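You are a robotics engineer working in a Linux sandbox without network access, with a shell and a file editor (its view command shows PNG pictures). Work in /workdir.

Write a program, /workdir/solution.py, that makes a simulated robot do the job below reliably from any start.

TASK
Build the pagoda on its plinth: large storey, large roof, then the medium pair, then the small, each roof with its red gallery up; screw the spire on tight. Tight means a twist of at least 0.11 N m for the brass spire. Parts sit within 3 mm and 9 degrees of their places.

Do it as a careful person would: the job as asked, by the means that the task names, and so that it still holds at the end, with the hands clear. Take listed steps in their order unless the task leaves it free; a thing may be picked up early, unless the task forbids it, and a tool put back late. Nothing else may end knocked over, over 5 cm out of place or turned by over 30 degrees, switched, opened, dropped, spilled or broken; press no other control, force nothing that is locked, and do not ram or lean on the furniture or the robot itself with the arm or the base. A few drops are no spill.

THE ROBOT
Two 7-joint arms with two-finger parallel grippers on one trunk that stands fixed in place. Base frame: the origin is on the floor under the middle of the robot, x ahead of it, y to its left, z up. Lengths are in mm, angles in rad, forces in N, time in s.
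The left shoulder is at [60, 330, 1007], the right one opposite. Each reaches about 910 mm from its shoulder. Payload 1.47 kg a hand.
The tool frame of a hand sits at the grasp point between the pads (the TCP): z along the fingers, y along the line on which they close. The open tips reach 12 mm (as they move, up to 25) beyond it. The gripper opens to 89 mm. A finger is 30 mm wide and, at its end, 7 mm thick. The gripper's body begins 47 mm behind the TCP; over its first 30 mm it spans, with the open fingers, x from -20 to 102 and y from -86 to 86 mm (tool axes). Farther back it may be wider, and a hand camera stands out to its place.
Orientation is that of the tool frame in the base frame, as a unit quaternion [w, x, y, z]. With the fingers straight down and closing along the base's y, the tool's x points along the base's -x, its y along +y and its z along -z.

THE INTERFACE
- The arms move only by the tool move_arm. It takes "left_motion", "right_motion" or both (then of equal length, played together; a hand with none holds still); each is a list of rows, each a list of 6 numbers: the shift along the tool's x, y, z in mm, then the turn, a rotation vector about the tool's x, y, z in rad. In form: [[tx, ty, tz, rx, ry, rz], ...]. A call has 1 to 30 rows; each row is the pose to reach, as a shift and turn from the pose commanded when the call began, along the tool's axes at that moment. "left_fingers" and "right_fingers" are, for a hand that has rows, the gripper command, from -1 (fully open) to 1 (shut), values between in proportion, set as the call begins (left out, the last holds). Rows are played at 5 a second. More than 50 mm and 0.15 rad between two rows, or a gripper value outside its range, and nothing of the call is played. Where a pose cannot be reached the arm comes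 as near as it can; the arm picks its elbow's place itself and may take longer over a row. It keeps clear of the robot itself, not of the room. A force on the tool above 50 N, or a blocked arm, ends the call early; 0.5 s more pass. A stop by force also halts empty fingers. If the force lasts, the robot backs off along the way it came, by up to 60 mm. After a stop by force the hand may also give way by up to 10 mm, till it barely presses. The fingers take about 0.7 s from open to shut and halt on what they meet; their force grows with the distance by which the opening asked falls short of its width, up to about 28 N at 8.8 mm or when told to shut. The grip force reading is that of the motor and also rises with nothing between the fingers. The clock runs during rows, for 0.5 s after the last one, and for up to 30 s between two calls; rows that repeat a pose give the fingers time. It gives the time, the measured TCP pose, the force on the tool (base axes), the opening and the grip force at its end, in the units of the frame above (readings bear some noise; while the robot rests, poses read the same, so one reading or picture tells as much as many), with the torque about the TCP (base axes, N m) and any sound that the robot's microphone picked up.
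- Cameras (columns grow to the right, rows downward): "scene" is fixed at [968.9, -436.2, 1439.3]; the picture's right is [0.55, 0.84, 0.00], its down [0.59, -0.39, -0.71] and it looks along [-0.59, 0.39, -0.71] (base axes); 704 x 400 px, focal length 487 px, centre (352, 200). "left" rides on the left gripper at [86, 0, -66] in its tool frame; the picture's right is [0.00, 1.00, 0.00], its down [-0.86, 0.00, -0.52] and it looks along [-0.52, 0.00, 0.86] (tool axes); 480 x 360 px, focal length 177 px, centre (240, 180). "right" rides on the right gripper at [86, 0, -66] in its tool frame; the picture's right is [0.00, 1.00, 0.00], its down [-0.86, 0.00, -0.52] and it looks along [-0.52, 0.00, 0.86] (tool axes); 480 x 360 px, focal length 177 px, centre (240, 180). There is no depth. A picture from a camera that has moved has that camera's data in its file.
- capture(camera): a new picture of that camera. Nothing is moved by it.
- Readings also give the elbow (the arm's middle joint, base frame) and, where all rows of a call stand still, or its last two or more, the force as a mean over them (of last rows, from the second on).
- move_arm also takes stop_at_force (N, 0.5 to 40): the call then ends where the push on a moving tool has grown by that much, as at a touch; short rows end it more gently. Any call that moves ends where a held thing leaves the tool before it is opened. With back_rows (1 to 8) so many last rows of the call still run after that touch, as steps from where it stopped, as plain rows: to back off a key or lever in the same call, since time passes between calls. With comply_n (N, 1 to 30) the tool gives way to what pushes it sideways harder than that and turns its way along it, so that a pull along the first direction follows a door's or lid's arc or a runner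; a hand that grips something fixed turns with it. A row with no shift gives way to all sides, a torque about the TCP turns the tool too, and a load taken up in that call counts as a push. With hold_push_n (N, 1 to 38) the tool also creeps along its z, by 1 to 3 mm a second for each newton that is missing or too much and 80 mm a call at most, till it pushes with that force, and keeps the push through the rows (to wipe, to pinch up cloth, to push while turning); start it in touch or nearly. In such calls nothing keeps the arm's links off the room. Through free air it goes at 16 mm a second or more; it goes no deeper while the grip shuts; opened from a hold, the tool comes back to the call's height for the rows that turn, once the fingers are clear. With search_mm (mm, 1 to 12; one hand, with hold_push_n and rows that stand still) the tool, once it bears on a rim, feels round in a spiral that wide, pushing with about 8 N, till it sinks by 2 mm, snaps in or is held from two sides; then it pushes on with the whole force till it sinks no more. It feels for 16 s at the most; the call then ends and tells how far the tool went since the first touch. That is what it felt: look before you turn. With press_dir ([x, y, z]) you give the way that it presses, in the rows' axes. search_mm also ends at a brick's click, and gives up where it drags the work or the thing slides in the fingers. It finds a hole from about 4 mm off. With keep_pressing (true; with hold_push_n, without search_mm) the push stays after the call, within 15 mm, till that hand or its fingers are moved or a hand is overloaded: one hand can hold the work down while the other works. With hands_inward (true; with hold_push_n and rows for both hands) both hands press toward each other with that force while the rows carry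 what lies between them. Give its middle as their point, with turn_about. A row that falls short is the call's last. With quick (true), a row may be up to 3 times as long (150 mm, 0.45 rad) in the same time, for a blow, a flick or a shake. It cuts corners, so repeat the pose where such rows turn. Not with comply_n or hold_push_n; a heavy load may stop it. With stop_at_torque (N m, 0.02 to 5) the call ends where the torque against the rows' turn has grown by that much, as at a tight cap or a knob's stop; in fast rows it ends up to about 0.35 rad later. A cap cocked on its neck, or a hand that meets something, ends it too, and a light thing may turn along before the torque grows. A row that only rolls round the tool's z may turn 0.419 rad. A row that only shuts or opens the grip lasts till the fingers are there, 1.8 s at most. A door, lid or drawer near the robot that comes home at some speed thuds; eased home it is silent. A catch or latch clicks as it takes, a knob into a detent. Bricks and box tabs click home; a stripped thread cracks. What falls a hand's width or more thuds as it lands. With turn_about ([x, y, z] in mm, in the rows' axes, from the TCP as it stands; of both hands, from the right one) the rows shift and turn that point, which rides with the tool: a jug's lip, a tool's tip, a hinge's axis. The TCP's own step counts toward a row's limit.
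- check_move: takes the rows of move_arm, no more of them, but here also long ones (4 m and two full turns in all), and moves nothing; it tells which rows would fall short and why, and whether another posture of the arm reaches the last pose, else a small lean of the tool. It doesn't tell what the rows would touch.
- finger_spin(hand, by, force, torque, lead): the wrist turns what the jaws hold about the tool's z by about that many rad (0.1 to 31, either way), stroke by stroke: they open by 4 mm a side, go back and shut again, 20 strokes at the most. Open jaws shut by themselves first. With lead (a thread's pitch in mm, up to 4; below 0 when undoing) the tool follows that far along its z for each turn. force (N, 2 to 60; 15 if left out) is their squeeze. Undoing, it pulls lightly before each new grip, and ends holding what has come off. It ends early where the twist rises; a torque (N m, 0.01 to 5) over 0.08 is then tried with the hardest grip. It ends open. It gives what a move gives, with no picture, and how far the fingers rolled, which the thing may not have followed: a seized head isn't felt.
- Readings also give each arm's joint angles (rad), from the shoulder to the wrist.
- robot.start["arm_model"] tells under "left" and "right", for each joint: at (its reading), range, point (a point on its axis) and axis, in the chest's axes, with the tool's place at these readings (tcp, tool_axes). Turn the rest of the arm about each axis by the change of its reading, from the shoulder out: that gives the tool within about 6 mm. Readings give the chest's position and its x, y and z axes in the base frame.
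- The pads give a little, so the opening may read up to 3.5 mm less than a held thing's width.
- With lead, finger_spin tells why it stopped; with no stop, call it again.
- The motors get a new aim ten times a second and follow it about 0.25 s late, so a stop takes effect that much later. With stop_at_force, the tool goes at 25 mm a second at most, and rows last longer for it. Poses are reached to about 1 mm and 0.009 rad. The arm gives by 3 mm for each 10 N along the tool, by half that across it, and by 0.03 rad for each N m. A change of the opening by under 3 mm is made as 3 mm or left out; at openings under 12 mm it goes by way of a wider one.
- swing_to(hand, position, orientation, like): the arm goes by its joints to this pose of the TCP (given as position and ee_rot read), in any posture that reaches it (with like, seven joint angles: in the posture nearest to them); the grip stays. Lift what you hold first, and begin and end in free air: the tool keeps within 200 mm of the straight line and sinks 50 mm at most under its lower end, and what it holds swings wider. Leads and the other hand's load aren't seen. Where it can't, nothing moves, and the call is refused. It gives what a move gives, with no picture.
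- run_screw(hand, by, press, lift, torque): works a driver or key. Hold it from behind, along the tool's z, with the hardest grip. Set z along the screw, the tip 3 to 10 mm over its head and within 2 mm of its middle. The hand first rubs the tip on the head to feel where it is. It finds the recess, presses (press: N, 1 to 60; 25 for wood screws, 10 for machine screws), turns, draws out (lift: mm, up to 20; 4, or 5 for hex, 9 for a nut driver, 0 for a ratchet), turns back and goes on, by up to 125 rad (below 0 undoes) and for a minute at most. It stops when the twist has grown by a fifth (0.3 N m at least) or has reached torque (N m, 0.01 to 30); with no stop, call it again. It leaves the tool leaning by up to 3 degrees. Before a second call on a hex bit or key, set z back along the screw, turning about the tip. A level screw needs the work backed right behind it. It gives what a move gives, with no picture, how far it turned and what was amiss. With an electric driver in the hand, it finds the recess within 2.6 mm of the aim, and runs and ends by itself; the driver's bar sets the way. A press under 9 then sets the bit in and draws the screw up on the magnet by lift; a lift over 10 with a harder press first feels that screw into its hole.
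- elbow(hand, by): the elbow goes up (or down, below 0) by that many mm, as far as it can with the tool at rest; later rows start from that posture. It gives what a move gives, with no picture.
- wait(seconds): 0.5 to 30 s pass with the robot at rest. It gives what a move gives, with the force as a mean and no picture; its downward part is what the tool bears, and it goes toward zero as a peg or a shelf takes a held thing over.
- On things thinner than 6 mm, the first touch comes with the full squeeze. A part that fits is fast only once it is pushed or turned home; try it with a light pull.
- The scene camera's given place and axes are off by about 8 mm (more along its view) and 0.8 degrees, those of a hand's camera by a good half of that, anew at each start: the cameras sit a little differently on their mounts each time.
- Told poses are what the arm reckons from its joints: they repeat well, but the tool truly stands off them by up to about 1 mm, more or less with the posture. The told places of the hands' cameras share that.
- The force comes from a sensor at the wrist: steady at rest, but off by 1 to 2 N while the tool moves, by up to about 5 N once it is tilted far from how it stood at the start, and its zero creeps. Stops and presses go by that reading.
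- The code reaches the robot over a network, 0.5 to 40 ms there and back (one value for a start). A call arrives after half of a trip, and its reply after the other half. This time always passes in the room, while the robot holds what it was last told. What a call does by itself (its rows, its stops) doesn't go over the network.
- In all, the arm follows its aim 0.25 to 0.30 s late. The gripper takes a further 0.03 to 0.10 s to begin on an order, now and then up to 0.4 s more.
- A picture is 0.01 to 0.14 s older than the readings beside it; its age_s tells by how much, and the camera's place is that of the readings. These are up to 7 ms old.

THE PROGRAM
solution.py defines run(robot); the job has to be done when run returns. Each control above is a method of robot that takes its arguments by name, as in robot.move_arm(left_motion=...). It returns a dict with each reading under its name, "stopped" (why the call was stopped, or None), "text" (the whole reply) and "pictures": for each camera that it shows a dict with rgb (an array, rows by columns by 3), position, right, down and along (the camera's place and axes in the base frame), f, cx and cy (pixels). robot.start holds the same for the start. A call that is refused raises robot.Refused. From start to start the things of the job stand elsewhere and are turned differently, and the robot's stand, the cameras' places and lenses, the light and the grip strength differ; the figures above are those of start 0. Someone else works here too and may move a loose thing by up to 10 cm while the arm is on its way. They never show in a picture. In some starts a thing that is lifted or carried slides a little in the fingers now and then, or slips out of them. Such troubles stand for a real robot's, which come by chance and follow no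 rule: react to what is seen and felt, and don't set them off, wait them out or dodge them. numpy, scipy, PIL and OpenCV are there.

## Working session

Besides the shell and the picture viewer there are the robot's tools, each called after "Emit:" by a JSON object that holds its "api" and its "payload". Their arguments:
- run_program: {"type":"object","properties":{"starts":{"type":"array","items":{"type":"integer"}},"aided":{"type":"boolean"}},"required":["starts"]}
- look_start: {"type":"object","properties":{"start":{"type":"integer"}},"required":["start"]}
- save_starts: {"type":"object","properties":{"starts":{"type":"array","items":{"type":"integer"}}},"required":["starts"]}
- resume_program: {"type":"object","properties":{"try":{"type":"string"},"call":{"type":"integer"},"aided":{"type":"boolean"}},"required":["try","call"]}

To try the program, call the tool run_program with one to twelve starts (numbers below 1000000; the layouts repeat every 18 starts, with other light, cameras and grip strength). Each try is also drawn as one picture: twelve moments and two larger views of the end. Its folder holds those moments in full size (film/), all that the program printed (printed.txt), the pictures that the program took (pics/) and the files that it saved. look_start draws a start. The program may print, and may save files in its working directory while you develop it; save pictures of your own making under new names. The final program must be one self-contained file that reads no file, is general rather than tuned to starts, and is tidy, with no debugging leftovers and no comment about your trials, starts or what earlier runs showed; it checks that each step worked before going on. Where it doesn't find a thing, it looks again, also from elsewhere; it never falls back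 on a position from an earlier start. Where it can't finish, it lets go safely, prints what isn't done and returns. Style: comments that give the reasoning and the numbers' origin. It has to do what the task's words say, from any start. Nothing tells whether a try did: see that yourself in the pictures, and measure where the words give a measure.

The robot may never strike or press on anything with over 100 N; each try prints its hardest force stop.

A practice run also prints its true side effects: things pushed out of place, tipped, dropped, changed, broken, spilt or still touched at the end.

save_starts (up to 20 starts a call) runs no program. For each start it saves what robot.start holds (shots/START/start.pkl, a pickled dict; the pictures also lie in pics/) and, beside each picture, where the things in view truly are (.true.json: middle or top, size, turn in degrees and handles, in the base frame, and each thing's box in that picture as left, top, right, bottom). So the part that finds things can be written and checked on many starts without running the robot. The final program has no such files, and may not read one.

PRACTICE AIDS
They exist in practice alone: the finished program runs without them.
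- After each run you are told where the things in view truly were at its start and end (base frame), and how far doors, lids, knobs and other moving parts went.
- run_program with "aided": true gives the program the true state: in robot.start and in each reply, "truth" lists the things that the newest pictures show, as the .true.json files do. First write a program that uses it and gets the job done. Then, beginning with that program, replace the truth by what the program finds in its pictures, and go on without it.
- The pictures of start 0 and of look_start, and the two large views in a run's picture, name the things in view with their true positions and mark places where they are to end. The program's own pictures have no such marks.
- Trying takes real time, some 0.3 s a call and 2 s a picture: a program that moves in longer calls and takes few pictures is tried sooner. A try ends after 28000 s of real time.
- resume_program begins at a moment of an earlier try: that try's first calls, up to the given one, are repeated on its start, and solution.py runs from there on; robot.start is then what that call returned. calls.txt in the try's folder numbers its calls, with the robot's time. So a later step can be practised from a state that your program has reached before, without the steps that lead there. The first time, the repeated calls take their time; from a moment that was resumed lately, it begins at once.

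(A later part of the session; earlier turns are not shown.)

```bash
cd /workdir && ls && wc -l src/*.py && cat build.sh && ls runs | tail -20
```

```text
__pycache__
build.sh
dev
pics
runs
shots
solution.py
src
start0
survey.py
   73 src/a_base.py
  165 src/b_arm.py
  233 src/c1_shapes.py
  373 src/c2_vision.py
  139 src/d_plan.py
  151 src/e_grasps.py
  224 src/f_bench.py
  234 src/g_stack.py
  130 src/h_screw.py
   72 src/i_job.py
   80 src/z_dbg.py
 1874 total
#!/bin/sh
# ./build.sh -> debug build; ./build.sh final -> tidy build
cd /workdir
if [ "$1" = final ]; then cat src/[a-y]*.py | grep -v '#DBG' > solution.py; else cat src/*.py > solution.py; fi
python3 -m py_compile solution.py; wc -l solution.py
016_start3
016_start4
016_start9
017_start9
018_start10
018_start11
018_start12
018_start14
018_start15
018_start16
018_start17
018_start18
018_start23
018_start3
018_start6
018_start7
019_start10
019_start14
019_start17
019_start3
```

```bash
cd /workdir && cat src/a_base.py src/b_arm.py src/c1_shapes.py
```

```text
"""Build the pagoda on its plinth and screw the spire on."""
import contextlib
import itertools
import math

import cv2
import numpy as np
from scipy.linalg import block_diag
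from scipy.optimize import linear_sum_assignment
from scipy.spatial.transform import Rotation

TABLE_Z = 760.0
POST_TOP = 185.0
X, Y, Z = np.eye(3)
DEG = math.pi / 180
RANDOM = np.random.default_rng(0)


def frame(position=(0, 0, 0), rotvec=(0, 0, 0)):
    """A pose as a 4 x 4 matrix."""
    pose = np.eye(4)
    pose[:3, :3] = cv2.Rodrigues(np.asarray(rotvec, float))[0]
    pose[:3, 3] = position
    return pose


def turn(rotvec):
    return frame(rotvec=rotvec)


def shifted(pose, by):
    """The pose, moved along the base axes."""
    return frame(by) @ pose


def apply(pose, points):
    return np.asarray(points, float) @ pose[:3, :3].T + pose[:3, 3]


def between(a, b):
    """Shift and rotation vector that lead from pose a to pose b, in a's axes."""
    step = np.linalg.inv(a) @ b
    return np.r_[step[:3, 3], Rotation.from_matrix(step[:3, :3]).as_rotvec()]


def norm(v):
    return np.linalg.norm(v, axis=-1)


def tool(heading, tilt):
    """Fingers down, then tilted to point along the heading; the camera trails."""
    return turn(heading * Z) @ turn((math.pi - tilt) * Y)


def tip_reach(opening):
    """How far the finger tips reach beyond the TCP: they swing on 55 mm links."""
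    return math.sqrt(55 ** 2 - (opening / 2 - 8.7) ** 2) - 29.9


class Trouble(Exception):
    """A step did not work out."""


class NoWay(Trouble):
    """The planner has found no route."""


class Lost(Trouble):
    """A thing is not where it should be."""

    def __init__(self, thing):
        super().__init__(f"the {thing.name} is not where it should be")


FULL_OPENING = 88.7


class Arm:
    """One arm: its readings, its kinematics and its moves."""

    def __init__(self, robot, side, readings):
        self.robot, self.side, self.readings = robot, side, readings
        model = robot.start["arm_model"][side]
        self.zero, self.limits, self.points, self.axes = (
            np.array(model[key], float) for key in ("at", "range", "point", "axis"))
        self.axes /= norm(self.axes)[:, None]
        self.tcp = frame(model["tcp"], Rotation.from_matrix(
            np.transpose(model["tool_axes"])).as_rotvec())
        self.chest = frame(robot.start["chest position"])
        self.shoulder = apply(self.chest, self.points[0])
        self.way_out = []  # poses that lead from the work back into free air

    def read(self, name):
        return np.array(self.readings[f"{self.side}_{name}"], float)

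    @property
    def pose(self):
        rotation = Rotation.from_quat(np.roll(self.read("ee_rot"), -1))
        return frame(self.read("position"), rotation.as_rotvec())

    @property
    def joints(self):
        return self.read("joint angles")

    @property
    def opening(self):
        return float(self.read("width"))

    @property
    def load(self):
        """The force along the tool's axes, and the twist against a roll about its z."""
        axes = self.pose[:3, :3]
        return np.r_[self.read("contact_force") @ axes, -self.read("torque") @ axes[:, 2]]

    def call(self, control, **arguments):
        """Use one of the robot's controls; returns why it stopped early, or None."""
        try:
            reply = getattr(self.robot, control)(**arguments)
        except self.robot.Refused as refusal:
            raise Trouble(f"the robot refused a move ({refusal})") from refusal
        self.readings.update(reply)
        return reply["stopped"]

    def forward(self, joints):
        """Tool poses, joint places and joint axes for many postures at once."""
        pose = np.tile(self.chest, (len(joints), 1, 1))
        places, axes = [], []
        for point, axis, angle in zip(self.points, self.axes, (joints - self.zero).T):
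            places.append(pose[:, :3, :3] @ point + pose[:, :3, 3])
            axes.append(pose[:, :3, :3] @ axis)
            step = np.tile(np.eye(4), (len(joints), 1, 1))
            step[:, :3, :3] = Rotation.from_rotvec(angle[:, None] * axis).as_matrix()
            step[:, :3, 3] = point - step[:, :3, :3] @ point
            pose = pose @ step
        return pose @ self.tcp, np.stack(places, 1), np.stack(axes, 1)

    def step_toward(self, joints, goals):
        """The least joint motion toward the goals, which is how the arm plays rows."""
        pose, places, axes = self.forward(joints)
        twist = goals[:, :3, :3] @ pose[:, :3, :3].transpose(0, 2, 1)
        error = np.c_[(goals - pose)[:, :3, 3] / 1000,
                      Rotation.from_matrix(twist).as_rotvec()]
        lever = (pose[:, None, :3, 3] - places) / 1000
        columns = np.concatenate([np.cross(axes, lever), axes], 2)
        gram = columns.transpose(0, 2, 1) @ columns + 1e-4 * np.eye(6)
        change = (columns @ np.linalg.solve(gram, error[..., None]))[..., 0]
        change /= np.maximum(1, np.abs(change).max(1, keepdims=True) / 0.5)
        return joints + change, norm(error)

    def postures(self, goals):
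        """For each goal one elbow-up posture, from a random lean of the upper arm."""
        count = len(goals)
        sign = self.axes[0, 2]
        away = goals[:, :3, 3] - 200 * goals[:, :3, 2] - self.shoulder
        bearing = np.arctan2(away[:, 1], away[:, 0])
        joints = np.tile([0, 0, 0, 1.7, 0, 1.0, 0], (count, 1))
        joints[:, 1] = RANDOM.uniform(-1.0, 1.0, count)
        joints[:, 2] = RANDOM.uniform(-1.8, 1.8, count)
        joints[:, 0] = sign * bearing - joints[:, 2]
        pose, _, axes = self.forward(joints)
        joints[:, 6] = np.arctan2(
            (np.cross(pose[:, :3, 1], goals[:, :3, 1]) * axes[:, 6]).sum(1),
            (pose[:, :3, 1] * goals[:, :3, 1]).sum(1))
        for _ in range(14):
            joints, _ = self.step_toward(joints, goals)
        return (joints + math.pi) % (2 * math.pi) - math.pi

    def move(self, *goals, step=35.0, rest=0, opening=None, **options):
        """Go straight from goal to goal, step mm a row; returns why it stopped early."""
        poses, last = [], self.pose
        for goal in goals:
            way = between(last, goal)
            rows = max(1, math.ceil(max(norm(way[:3]) / step, norm(way[3:]) / 0.12)))
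            poses += [last @ frame(way[:3] * k / rows, way[3:] * k / rows)
                      for k in range(1, rows + 1)]
            last = goal
        poses += [last] * rest
        if opening is not None:
            options[self.side + "_fingers"] = float(np.clip(1 - 2 * opening / FULL_OPENING, -1, 1))
        for first in range(0, len(poses), 24):
            options[self.side + "_motion"] = [
                between(self.pose, pose).tolist() for pose in poses[first:first + 24]]
            stopped = self.call("move_arm", **options)
            if stopped:
                return stopped
        return None

    def go(self, *goals, **options):
        """A move that nothing should stop."""
        stopped = self.move(*goals, **options)
        if stopped:
            raise Trouble(f"a move was {stopped}")
        short = between(self.pose, goals[-1])
        if norm(short[:3]) > 6 or norm(short[3:]) > 0.06:  # six times the arm's usual error
            raise Trouble("a pose is out of reach")

    def withdraw(self):
        if self.way_out:
            self.move(*self.way_out, step=15, rest=1)
        self.way_out = []

    def roll(self, angle, step, shift=(0, 0, 0), **options):
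        """Turn about the tool's z, step rad a row, shifting along the tool's axes on the way."""
        count = max(1, math.ceil(abs(angle) / step))
        rows = np.linspace(0, [*shift, 0, 0, angle], count + 1)[1:].tolist()
        return self.call("move_arm", **{self.side + "_motion": rows}, **options)

    def set_fingers(self, opening):
        self.move(self.pose, opening=opening, rest=1)

    def swing(self, joints):
        pose = self.forward(joints[None])[0][0]
        quaternion = np.roll(Rotation.from_matrix(pose[:3, :3]).as_quat(), 1)
        return self.call("swing_to", hand=self.side, position=pose[:3, 3].tolist(),
                         orientation=quaternion.tolist(), like=joints.tolist())

    def spheres(self, joints, opening):
        """Centres and radii of balls that cover fingers, hand and arm, in this order."""
        pose, places, axes = self.forward(joints)
        pad, tip = opening / 2, tip_reach(opening)
        hand = [(x, side * (pad + 4), tip - back, 5 + back / 8)
                for x in (-10, 0, 10) for side in (-1, 1) for back in (5, 20)]
        for side in (-1, 1):
            hand += [(0, side * (pad + 12), tip - 42, 17),
                     (0, side * (50 + pad / 2), -35 - pad * 0.7, 15), (0, side * 24, -76, 35)]
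        hand += [(-44, 0, -99, 27), (93, 0, -78, 19)]
        hand += [(0, 0, z, 50) for z in (-120, -165, -210, -255)]
        hand = np.array(hand, float)
        centres = hand[:, :3] @ pose[:, :3, :3].transpose(0, 2, 1) + pose[:, None, :3, 3]
        elbow, wrist = places[:, 3], places[:, 5]
        back = axes[:, 4] * np.sign(((elbow - wrist) * axes[:, 4]).sum(1, keepdims=True))
        outward = axes[:, 5] * np.sign(self.shoulder[1])
        links = [(0, 0, 48), (0, 62, 44), (50, 62, 44), (100, 50, 44), (150, 20, 48),
                 (200, 0, 50), (250, 0, 52), (300, 0, 55)]
        arm = [wrist + along * back + aside * outward for along, aside, _ in links] + [elbow]
        radii = np.r_[hand[:, 3], [radius for *_, radius in links], 85]
        return np.concatenate([centres, np.stack(arm, 1)], 1), radii

# ---- The things. Sizes in mm, measured in close pictures and between the fingers.

RED, TILE, STONE, BRASS, WINDOW, WOOD = range(6)
HOLE = 10.3  # the post is 10 square
BEVEL = 0.4  # rounded edges make a block look this much narrower


def spaced(length, pitch, least=1):
    """Shares from 0 to 1 that divide a length evenly, ends left out."""
    count = max(least, round(length / pitch))
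    return (np.arange(count)[:, None] + 0.5) / count


class Shape:
    """What a thing looks like: painted spots, points on its edges, and solids that hide."""

    def __init__(self):
        self.solids = []  # planes of convex bodies: normal, offset
        self.spots = np.zeros((0, 7))  # place, normal times area, paint
        self.edges = np.zeros((0, 13))  # place, tangent, both faces' normals, outline only

    def edge(self, a, b, normal, other, outline=False):
        length = norm(b - a)
        rest = np.r_[(b - a) / length, normal, other, outline]
        places = a + spaced(length, 3) * (b - a)
        self.edges = np.r_[self.edges, np.c_[places, np.tile(rest, (len(places), 1))]]

    def face(self, corners, normal, paint, pitch):
        a, b, c, d = corners
        for up in spaced(norm(c + d - a - b) / 2, pitch):
            left, right = a + up * (d - a), b + up * (c - b)
            places = left + spaced(norm(right - left), pitch) * (right - left)
            rest = np.r_[normal * pitch * norm(right - left) / len(places), paint]
            self.spots = np.r_[self.spots, np.c_[places, np.tile(rest, (len(places), 1))]]

    def outline(self, corners, normal, paint=None):
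        """A figure drawn on a face, and the paint inside it."""
        for a, b in zip(corners, np.roll(corners, -1, 0)):
            self.edge(a, b, normal, normal)
        places = self.spots[:, :3]
        inside = ((places > corners.min(0) - 0.1) & (places < corners.max(0) + 0.1)).all(1)
        if paint is not None:
            self.spots[inside, 6] = paint

    def block(self, low, high, paint, sides=4, rims=(0, 1)):
        """An upright frustum between two (width, height); with many sides it is round."""
        rings = polygon(*low, sides), polygon(*high, sides)
        normals = np.cross(np.roll(rings[0], -1, 0) - rings[0], rings[1] - rings[0])
        normals /= norm(normals)[:, None]
        self.solids.append(np.r_[np.c_[normals, (normals * rings[0]).sum(1)],
                                 [[0, 0, -1, -low[1]], [0, 0, 1, high[1]]]])
        pitch = 3 + low[0] / 20
        for k, normal in enumerate(normals):
            (a, b), (d, c) = (ring[[k, (k + 1) % sides]] for ring in rings)
            self.edge(a, d, normal, normals[k - 1], sides > 4)
            if 0 in rims:
                self.edge(a, b, normal, -Z)
            if 1 in rims:
                self.edge(d, c, normal, Z)
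            if paint != WOOD:
                self.face((a, b, c, d), normal, paint, pitch)
                self.face((a, b, a * Z, a * Z), -Z, paint, pitch)
                self.face((d, c, d * Z, d * Z), Z, paint, pitch)

    def add(self, other, height):
        """Put another shape on top, and forget what is then buried."""
        self.solids += [np.c_[planes[:, :3], planes[:, 3] + height * planes[:, 2]]
                        for planes in other.solids]
        self.spots = np.r_[self.spots, other.spots + height * np.eye(7)[2]]
        self.edges = np.r_[self.edges, other.edges + height * np.eye(13)[2]]
        outside = self.spots[:, :3] + 0.5 * self.spots[:, 3:6] / norm(self.spots[:, 3:6])[:, None]
        self.spots = self.spots[~hidden(outside, outside, self.solids)]
        self.edges = self.edges[~hidden(self.edges[:, :3], self.edges[:, :3], self.solids)]
        return self


def polygon(width, height, sides):
    angles = (np.arange(sides) - 0.5) * 2 * math.pi / sides
    radius = width / 2 / math.cos(math.pi / sides)
    return np.c_[radius * np.cos(angles), radius * np.sin(angles), np.full(sides, height)]


def box(low, high):
    return np.c_[np.r_[np.eye(3), -np.eye(3)], np.r_[high, np.negative(low)]]


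def hidden(points, eye, solids, grow=-0.2):
    """Which points have a solid between them and the eye?"""
    result = np.zeros(len(points), bool)
    for planes in solids:
        height = points @ planes[:, :3].T - planes[:, 3] - grow
        slope = (eye - points) @ planes[:, :3].T + 1e-9
        crossing = -height / slope
        enter = np.where(slope < 0, crossing, 0).max(1, initial=0)
        result |= enter < np.where(slope > 0, crossing, 1).min(1, initial=1)
    return result


def storey_shape(width, height, windows, window, pane):
    """A red block; on each side windows at these places, with frame and pane of these sizes."""
    shape = Shape()
    shape.block((width - BEVEL, BEVEL), (width - BEVEL, height), RED)
    shape.outline(polygon(HOLE, height, 4), Z)
    shape.outline(polygon(HOLE, 0, 4), -Z)
    for side in (turn(k * 90 * DEG * Z) for k in range(4)):
        for middle, size in itertools.product(windows, (window, pane)):
            corners = polygon(1, 0, 4)[:, [2, 0, 1]] * (0, *size)
            corners += ((width - BEVEL) / 2, middle, height / 2)
            shape.outline(apply(side, corners), side[:3, 0], WINDOW)
    return shape


def roof_shape(width, gallery):
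    shape = Shape()
    shape.block((width, 0), (width, 3), TILE)
    shape.block((width, 3), (gallery - 2, 12.2), TILE, rims=())
    shape.block((gallery - BEVEL, 12.2), (gallery - BEVEL / 2, 23), RED)
    shape.outline(polygon(HOLE, 23, 4), Z)
    shape.outline(polygon(HOLE, 0, 4), -Z)
    return Shape().add(shape, 0)


def plinth_shape():
    shape = Shape()
    shape.block((87.6, 0), (87.6, 12), STONE)
    shape.block((69.3, 12), (69.3, 22), STONE)
    shape.block((10, 22), (10, 162), WOOD, rims=())
    shape.block((10, 162), (6.6, 172), WOOD, rims=(1,))
    shape.block((6, 172), (6, 183), BRASS, 16, rims=())
    shape.block((6, 183), (3.5, POST_TOP), BRASS, 16, rims=(1,))
    return Shape().add(shape, 0)


def spire_shape():
    shape = Shape()
    shape.block((25.2, 0), (25.2, 14), BRASS, 20)
    shape.outline(polygon(6.6, 0, 12), -Z)
    for low, high in (((23, 14), (15, 21)), ((15, 21), (5, 24)), ((14.5, 26), (9, 55)),
                      ((4, 61), (7.5, 65)), ((7.5, 65), (2, 71))):
        shape.block(low, high, BRASS, 12, rims=())
    return Shape().add(shape, 0)


class Estimate:
    """A pose and its uncertainty: shift and turn along the axes that it is given in."""

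    def __init__(self, pose, doubt):
        self.set(pose, doubt)

    def set(self, pose, doubt):
        self.pose, self.covariance = pose, np.diag(np.square(doubt))


class Thing(Estimate):
    """A part. Its pose is in the base frame or, while it is held, in the holder's tool frame."""

    def __init__(self, name, shape, width, height, grip, paint, rests):
        super().__init__(None, np.ones(6))
        self.name, self.kind, self.shape, self.paint = name, name.split()[-1], shape, paint
        self.width, self.height, self.grip = width, height, grip
        self.holder = None
        self.on_post = False
        self.tumbled = False  # it may have fallen, and lie in any way
        # The ways it can lie on the table: tipped about its y, its bulk over the origin.
        self.rests = []
        bulk = np.average(shape.spots[:, :3], 0, norm(shape.spots[:, 3:6]))
        for tipped in (turn(angle * DEG * Y) @ frame(-bulk) for angle in rests):
            lowest = apply(tipped, shape.edges[:, :3])[:, 2].min()
            self.rests.append(shifted(tipped, (TABLE_Z - lowest) * Z))

    def rest_near(self, pose):
        return min(self.rests, key=lambda rest: abs(rest[2, 2] - pose[2, 2]))

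    def levelled(self, pose):
        """The pose, put exactly into the nearest of the ways in which the thing rests."""
        rest = self.rest_near(pose)
        twist = pose[:3, :3] @ rest[:3, :3].T
        level = turn(math.atan2(twist[1, 0], twist[0, 0]) * Z) @ rest
        level[:2, 3] = pose[:2, 3]
        return level

    def settle(self):
        """Level the pose, unless it is clearly propped up: pictures tell 1 mm and 2 degrees."""
        if self.kind == "spire" and self.pose[2, 2] < 0.7:  # it is round: let its y lie level
            self.pose = self.pose @ turn(math.atan2(-self.pose[2, 1], -self.pose[2, 0]) * Z)
        level = self.levelled(self.pose)
        off = between(level, self.pose)
        if norm(off[:3]) < 4 and norm(off[3:]) < 6 * DEG:
            self.pose = level

    def span(self, grasp):
        """How wide it is between the pads of a tool at this pose in its frame."""
        if abs(grasp[2, 1]) > 0.7:
            return self.height
        return self.width if self.overturned else self.grip

    @property
    def overturned(self):
        """Whether it is a storey on its side or a roof on its gallery."""
        up = self.pose[2, 2]
        return {"storey": abs(up) < 0.7, "roof": up < 0}.get(self.kind, False)

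    @property
    def middle(self):
        return apply(self.pose, self.height / 2 * Z)

    @property
    def bounds(self):
        return (self.pose @ frame(self.height / 2 * Z),
                np.array([self.width, self.width, self.height]) / 2)


def make_things():
    """The plinth, the six parts in their order, and the spire."""
    def storey(size, width, height, *windows):
        return Thing(size + " storey", storey_shape(width, height, *windows),
                     width, height, width, RED, (0, 90))

    def roof(size, width, gallery):
        leaning = 180 - math.atan2(21, (width - gallery) / 2) / DEG
        return Thing(size + " roof", roof_shape(width, gallery),
                     width, 23, gallery, RED, (0, 180, leaning))

    return [Thing("plinth", plinth_shape(), 88, 22, 0, STONE, (0,)),
            storey("large", 52, 32, (-15.6, 0, 15.6), (10.5, 21.3), (6.8, 12)),
            roof("large", 92, 48),
            storey("medium", 44, 28, (-9.9, 9.9), (15.5, 18.8), (8.7, 10.5)),
            roof("medium", 80, 40),
            storey("small", 36, 25, (0,), (28.7, 16.4), (14.3, 9.4)),
            roof("small", 68, 28),
            Thing("spire", spire_shape(), 26, 70, 25.3, BRASS, (99, 0))]
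```

```bash
cd /workdir && cat src/d_plan.py src/e_grasps.py
```

```text
FINGER_BALLS, HAND_BALLS = 12, 24


def gaps(centres, radii, boxes):
    """Distance of each ball from the nearest of the boxes (pose, half sizes)."""
    gap = np.full(centres.shape[:-1], 1e3)
    for pose, half in boxes:
        outside = np.abs((centres - pose[:3, 3]) @ pose[:3, :3]) - half
        gap = np.minimum(gap, norm(np.maximum(outside, 0)))
    return gap - radii


class Planner:
    """Chooses the arm, its posture and one of several routes for the tool."""

    def __init__(self, arms, corner):
        self.arms = arms
        self.active = arms[0]
        self.loose, self.pagoda = [], []
        self.variety = 0  # after a mishap, chance helps to choose another route
        self.room = [(frame([corner[0] + 115, corner[1] - 262, 1000]), [48, 200, 1000]),
                     (frame([corner[0] + 620, corner[1] - 225, 460]), [400, 200, 460]),
                     (frame([corner[0] + 620, corner[1] - 310, 650]), [400, 200, 650])]

    def strain(self, arm, joints, opening, at_pagoda=False):
        """0 for a posture with room to spare, 1 or more for one that is ruled out."""
        centres, radii = arm.spheres(joints, opening)
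        links = slice(HAND_BALLS, None)
        things = gaps(centres, radii, self.loose + self.pagoda)
        near = gaps(centres, radii, self.loose) if at_pagoda else things
        other = next(one for one in self.arms if one is not arm)
        balls, sizes = other.spheres(other.joints[None], other.opening)
        body = slice(FINGER_BALLS, None)
        apart = norm(centres[:, body, None] - balls[0, body]) - radii[body, None] - sizes[body]
        heights = centres[..., 2] - radii - TABLE_Z
        margins = (  # value, least allowed, comfortable
            (gaps(centres, radii, self.room).min(1), 10, 60),
            (near[:, :FINGER_BALLS].min(1), 0.5, 6),
            (near[:, FINGER_BALLS:HAND_BALLS].min(1), 3, 15),
            (things[:, links].min(1), 20, 60),
            (heights[:, body].min(1), 2, 8),
            (heights[:, links].min(1), 60, 120),
            (apart.min((1, 2)), 30, 70),
            (np.minimum(joints - arm.limits[:, 0], arm.limits[:, 1] - joints).min(1), 0.08, 0.35),
            (joints[:, 3], 0.52, 1.0))
        return np.max([np.maximum(0, (fine - value) / (fine - least))
                       for value, least, fine in margins], axis=0)

    def rate(self, arm, routes, opening, pagoda_from):
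        """Play each route from several postures; returns routes, postures and costs."""
        routes = np.array(routes)
        index = np.repeat(np.arange(len(routes)), 20)
        first = joints = arm.postures(routes[index, 0])
        worst, travel = np.zeros((2, len(index)))
        for leg in range(routes.shape[1] - 1):
            ways = np.array([between(route[leg], route[leg + 1]) for route in routes])
            steps = 1 + int(max(norm(ways[:, :3]).max() / 25, norm(ways[:, 3:]).max() / 0.15))
            for share in np.arange(1, steps + 1) / steps:
                if not len(index):
                    return index, first, worst
                goals = np.array([route[leg] @ frame(way[:3] * share, way[3:] * share)
                                  for route, way in zip(routes, ways)])[index]
                before = joints
                for _ in range(3):
                    joints, error = arm.step_toward(joints, goals)
                change = np.abs(joints - before).max(1)
                worst = np.maximum(worst, self.strain(arm, joints, opening, leg >= pagoda_from))
                keep = (worst < 1) & (error < 0.003) & (change < 0.45)
                index, first, joints, worst, travel = (
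                    values[keep] for values in (index, first, joints, worst, travel + change))
        return index, first, 4 * worst ** 2 + 0.1 * travel

    def swing_path(self, arm, goal):
        """Postures that lead the empty hand to the goal posture through free air."""
        start = arm.joints
        ends = arm.forward(np.array([start, goal]))[0][:, 2, 3]
        allowed = max(1.0, self.strain(arm, start[None], arm.opening)[0] + 0.05)
        share = np.linspace(0, 1, 41)[:, None]
        best = None
        for spread in [0] + [0.25] * 25 + [0.6] * 40:
            bow = RANDOM.normal(0, spread, 7)
            path = start + share * (goal - start) + np.sin(math.pi * share) * bow
            worst = self.strain(arm, path, arm.opening).max()
            lowest = arm.forward(path)[0][:, 2, 3].min()
            cost = 4 * worst ** 2 + 0.5 * norm(bow)
            if worst < allowed and lowest > min(ends.min(), TABLE_Z + POST_TOP + 45) - 10:
                if best is None or cost < best[0]:
                    best = cost, path
                if cost < 0.5:
                    break
        return None if best is None else best[1]

    def swing(self, arm, goal):
        path = self.swing_path(arm, goal)
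        if path is None:
            return False
        length = (np.abs(np.diff(path, axis=0)).sum(0) * [1, 1, 1, 1, 1, 1, 0.3]).max()
        stops = np.linspace(0, len(path) - 1, 2 + int(length / 0.5))[1:].astype(int)
        try:
            return not any(arm.swing(path[stop]) for stop in stops)
        except Trouble:
            log('refused', traceback.format_exc()[-200:])  #DBG
            return False

    def options(self, arm, routes, penalties, opening, pagoda_from=math.inf):
        """The arm's six best choices as (cost, arm, route's number, first posture)."""
        index, first, cost = self.rate(arm, routes, opening, pagoda_from)
        penalties = penalties + RANDOM.uniform(0, 0.4 * self.variety, len(routes))
        cost = cost + penalties[index] + 0.06 * norm(first - arm.joints)
        return [(cost[k], arm, index[k], first[k]) for k in np.argsort(cost)[:6]]

    def take(self, options):
        for cost, arm, choice, joints in sorted(options, key=lambda option: option[0]):
            log('  plan', arm.side, choice, round(cost, 2), joints.round(2))  #DBG
            if self.swing(arm, joints):
                return arm, choice
        raise NoWay("no arm has a clear way")

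    def park(self, arm):
        """Fold the arm in front of its shoulder, as far outward as there is room for."""
        outward = np.sign(arm.shoulder[1])
        choices = list(itertools.product((0, 20, 40, 60), range(0, 360, 60)))
        routes = [[frame(arm.shoulder, outward * bearing * DEG * Z) @ frame([250, 0, 70])
                   @ tool(heading * DEG, 0)] * 2 for bearing, heading in choices]
        self.take(self.options(arm, routes, [abs(bearing - 40) / 20 for bearing, _ in choices],
                               arm.opening))

    def begin(self, routes, penalties, opening, pagoda_from=math.inf):
        """Bring the best arm to the start of the best route; returns both."""
        options = self.options(self.active, routes, penalties, opening, pagoda_from)
        if not options or options[0][0] > 3:  # cramped: see whether the other arm does better
            self.park(self.active)
            options = [option for arm in self.arms
                       for option in self.options(arm, routes, penalties, opening, pagoda_from)]
        self.active, choice = self.take(options)
        return self.active, choice


# ---- Ways to hold and carry the parts. A way is (grasp, cost, the tool's route).

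LOW = 42  # a carried part passes 12 mm over the waiting parts and the books
CARRY = POST_TOP + 22  # height of its underside on the way over the post
SPARE = 16  # the open fingers leave 8 mm on either side
PRONGS = 24  # the opening for pushing: two tips keep a roof from swivelling


def quarter_turns(pose, count=4):
    return [pose @ turn(k * 2 * math.pi / count * Z) for k in range(count)]


def from_above(grip, lowest, tilt=0.0, back=0.0):
    """The tool, tilted toward x and this far behind the z axis, its pads' corner at lowest."""
    height = lowest + tip_reach(grip) * math.cos(tilt) + 15 * abs(math.sin(tilt))
    return frame([-back, 0, height]) @ tool(0, tilt)


def grasps(part, seat):
    """Tool poses, in the part's frame, with which it can go down to its seat, and their costs."""
    if part.kind == "spire":
        # Across the cup the pads end 2 mm under its base, so that they clear the gallery.
        across = frame([7 - tip_reach(part.grip), 0, 13], 90 * DEG * Y)
        return [(across @ turn(math.pi * Z), 0), (across, 1), (from_above(part.grip, 4), 0)]
    lowest = 13.5 if part.kind == "roof" else 0.4 * part.height  # 13.5: just over the tiles
    # Over a low seat the post would run into the palm; at 33 degrees it passes ahead of it.
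    leans = [(33, 13, 0)] if seat < 100 else [(30, 8, 0), (12, 0, 0.2), (-25, -4, 0.8)]
    return [(from_above(part.grip, lowest, tilt * DEG, back), cost) for tilt, back, cost in leans]


def raised(grip, height):
    """The tool, drawn upward in the plane of its pads."""
    return shifted(grip, height * (Z - grip[2, 1] * grip[:3, 1]))


def pickups(part, seat):
    """The ways down to the part, with the pads about level and the hand above them."""
    alike = quarter_turns(part.pose)
    if part.kind == "storey":  # it is the same upside down
        alike += quarter_turns(part.pose @ frame(part.height * Z, math.pi * X))
    outer = (part.grip + SPARE) / 2 + 7
    tips = list(itertools.product((-15, 15), (-outer, outer), [tip_reach(part.grip + SPARE)]))
    for (grasp, cost), pose in itertools.product(grasps(part, seat), alike):
        grip = pose @ grasp
        slant = abs(grip[2, 1])
        if slant < 0.45 and grip[2, 2] < -0.45 and apply(grip, tips)[:, 2].min() > TABLE_Z + 1:
            yield grasp, cost + 3 * slant, [raised(grip, CARRY), grip]


def berth(part):
    """The part clears the large roof from this far off the post, however both are turned."""
    return max(0.71 * part.width, part.height) + 0.71 * 92 + 10


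def detour(part, pagoda, spot):
    """Four places that lead the part round the pagoda, the last of them at the spot."""
    post = complex(*pagoda.middle[:2])
    start, end = complex(*part.middle[:2]) - post, complex(*spot) - post
    arc = start * (end / start) ** np.linspace(0, 1, 4)
    arc = post + arc * np.maximum(1, berth(part) / np.abs(arc))
    return np.c_[arc.real, arc.imag]


def low_carry(grip, part, places, yaw):
    """Tool poses that take the part low through the places, so that a fall is short."""
    held = shifted(grip, -part.middle * (1, 1, 0))
    yaws = np.linspace(0, math.remainder(yaw, 2 * math.pi), len(places))
    return [frame([*place, LOW], turned * Z) @ held for place, turned in zip(places, yaws)]


def yaw_between(a, b):
    """How far the line on which the fingers close turns from tool pose a to b."""
    return math.atan2(b[1, 1], b[0, 1]) - math.atan2(a[1, 1], a[0, 1])


def risers(part, bench):
    """The five best paths to a place beside the pagoda at which to rise, with their costs.

    What falls from the post's height tumbles 100 mm or more, so the table's edges should be far.
    """
    def cost(path):
        return (max(0, 240 - min(path[-1] - bench.corner)) / 100
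                + norm(np.diff(path, axis=0)).sum() / 400)

    paths = [detour(part, bench.pagoda, bench.pagoda.middle[:2] + berth(part) * pose[:2, 0])
             for pose in quarter_turns(np.eye(4), 12)]
    return [(path, cost(path)) for path in sorted(paths, key=cost)[:5]]


def viewpoints(part, foot, grasp):
    """Two poses of a held part from which the camera sees past it to the post, in stereo."""
    if abs(grasp[2, 2]) < 0.5:  # with a level hand the camera looks down beyond the part
        ahead, height = -60, CARRY - 8
    else:  # otherwise under it; the more so, the lower the camera hangs
        ahead, height = part.width / 2 + (15 if grasp[0, 2] < 0.1 else -5), CARRY
    return [foot @ frame([ahead, aside, height]) for aside in (-28, 28)]


def ways_to_post(part, bench):
    """Low across the table, up beside the pagoda, past both viewpoints and down the post."""
    pagoda, spire = bench.pagoda, part.kind == "spire"
    seat, paths = pagoda.height + 6 * spire, risers(part, bench)
    feet = quarter_turns(pagoda.levelled(pagoda.pose), 16 if spire else 4)
    for (grasp, cost, (above, grip)), foot in itertools.product(pickups(part, seat), feet):
        high = viewpoints(part, foot, grasp) + [shifted(foot, CARRY * Z), shifted(foot, seat * Z)]
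        high = [pose @ grasp for pose in high]
        for path, risk in paths:
            low = low_carry(grip, part, path, yaw_between(grip, high[0]))
            risen = shifted(high[0], (low[-1] - high[0])[:3, 3] * (1, 1, 0))
            yield grasp, cost + risk, [above, grip, *low, risen, *high]
        # Where the arm has no room low down, the part has to rise on the spot.
        yield grasp, cost + 4, [above, grip, *[raised(grip, LOW)] * 4, raised(above, 20), *high]


def ways_to_spots(part, bench, spots):
    """To put the part down elsewhere, lying as it does now and turned in any way."""
    rest, spire = part.rest_near(part.pose), part.kind == "spire"
    ground = frame([*apply(rest, 12 * Z)[:2], TABLE_Z])  # under its middle, or the spire's cup
    for side, tilt, (rank, spot), yaw in itertools.product(
            quarter_turns(np.linalg.inv(rest) @ ground, 2 if spire else 4),
            np.arange(-40, 41, 20) * DEG, enumerate(spots), np.arange(0, 360, 30) * DEG):
        grasp = side @ from_above(part.span(side), 4 if spire else 13.5, tilt, 12 * math.sin(tilt))
        grip, down = part.pose @ grasp, frame([*spot, 0], yaw * Z) @ rest @ grasp
        low = low_carry(grip, part, detour(part, bench.pagoda, spot), yaw_between(grip, down))
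        awry = part.overturned * abs(math.sin(yaw))  # the next move is easiest straight ahead
        if abs(grip[2, 1]) < 0.45:
            yield grasp, 0.1 * rank + abs(tilt) + 3 * awry, [
                raised(grip, CARRY), grip, *low, raised(down, LOW), down]


def ways_to_flip(roof, bench):
    """To right a roof that lies on its gallery: the finger tips lift an eave till it topples."""
    for pose, roll in itertools.product(quarter_turns(roof.pose), (0, math.pi)):
        eave = apply(pose, (-roof.width / 2, 0, 3))
        under = frame(eave - 4 * Z, math.atan2(pose[1, 0], pose[0, 0]) * Z)
        # Leaning by 27 degrees, the tips' front corner just gets under an eave 20 mm high.
        hand = tool(0, 27 * DEG) @ frame([15, 0, -tip_reach(PRONGS)], roll * Z)
        # The arc is a little flatter than the eave's own, so that the tips stay under it.
        rise = TABLE_Z + roof.width - 3 - eave[2]
        arc = [(3 + 1.2 * roof.width * share, 0, rise * share * (2 - share))
               for share in np.linspace(0, 1.3, 9)]
        path = [(-7, 0, CARRY), (-7, 0, 0), *arc, (arc[-1][0], 0, CARRY)]
        landing = apply(under, 1.7 * roof.width * X)[:2]
        gaps_to = [norm(thing.middle[:2] - landing) - 0.6 * (roof.width + thing.width)
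                   for thing in bench.things if thing is not roof]  # the pagoda comes first
        edge = min(landing - bench.corner)
        if eave[2] > TABLE_Z + 18.5 and gaps_to[0] > 0 and edge > roof.width / 2:
            cost = abs(edge - 170) / 100 + max(0, -min(gaps_to)) / 30 + 3 * abs(pose[2, 1])
            route = [under @ frame(place) @ hand for place in path]
            yield np.linalg.inv(pose) @ route[1], cost, route
```

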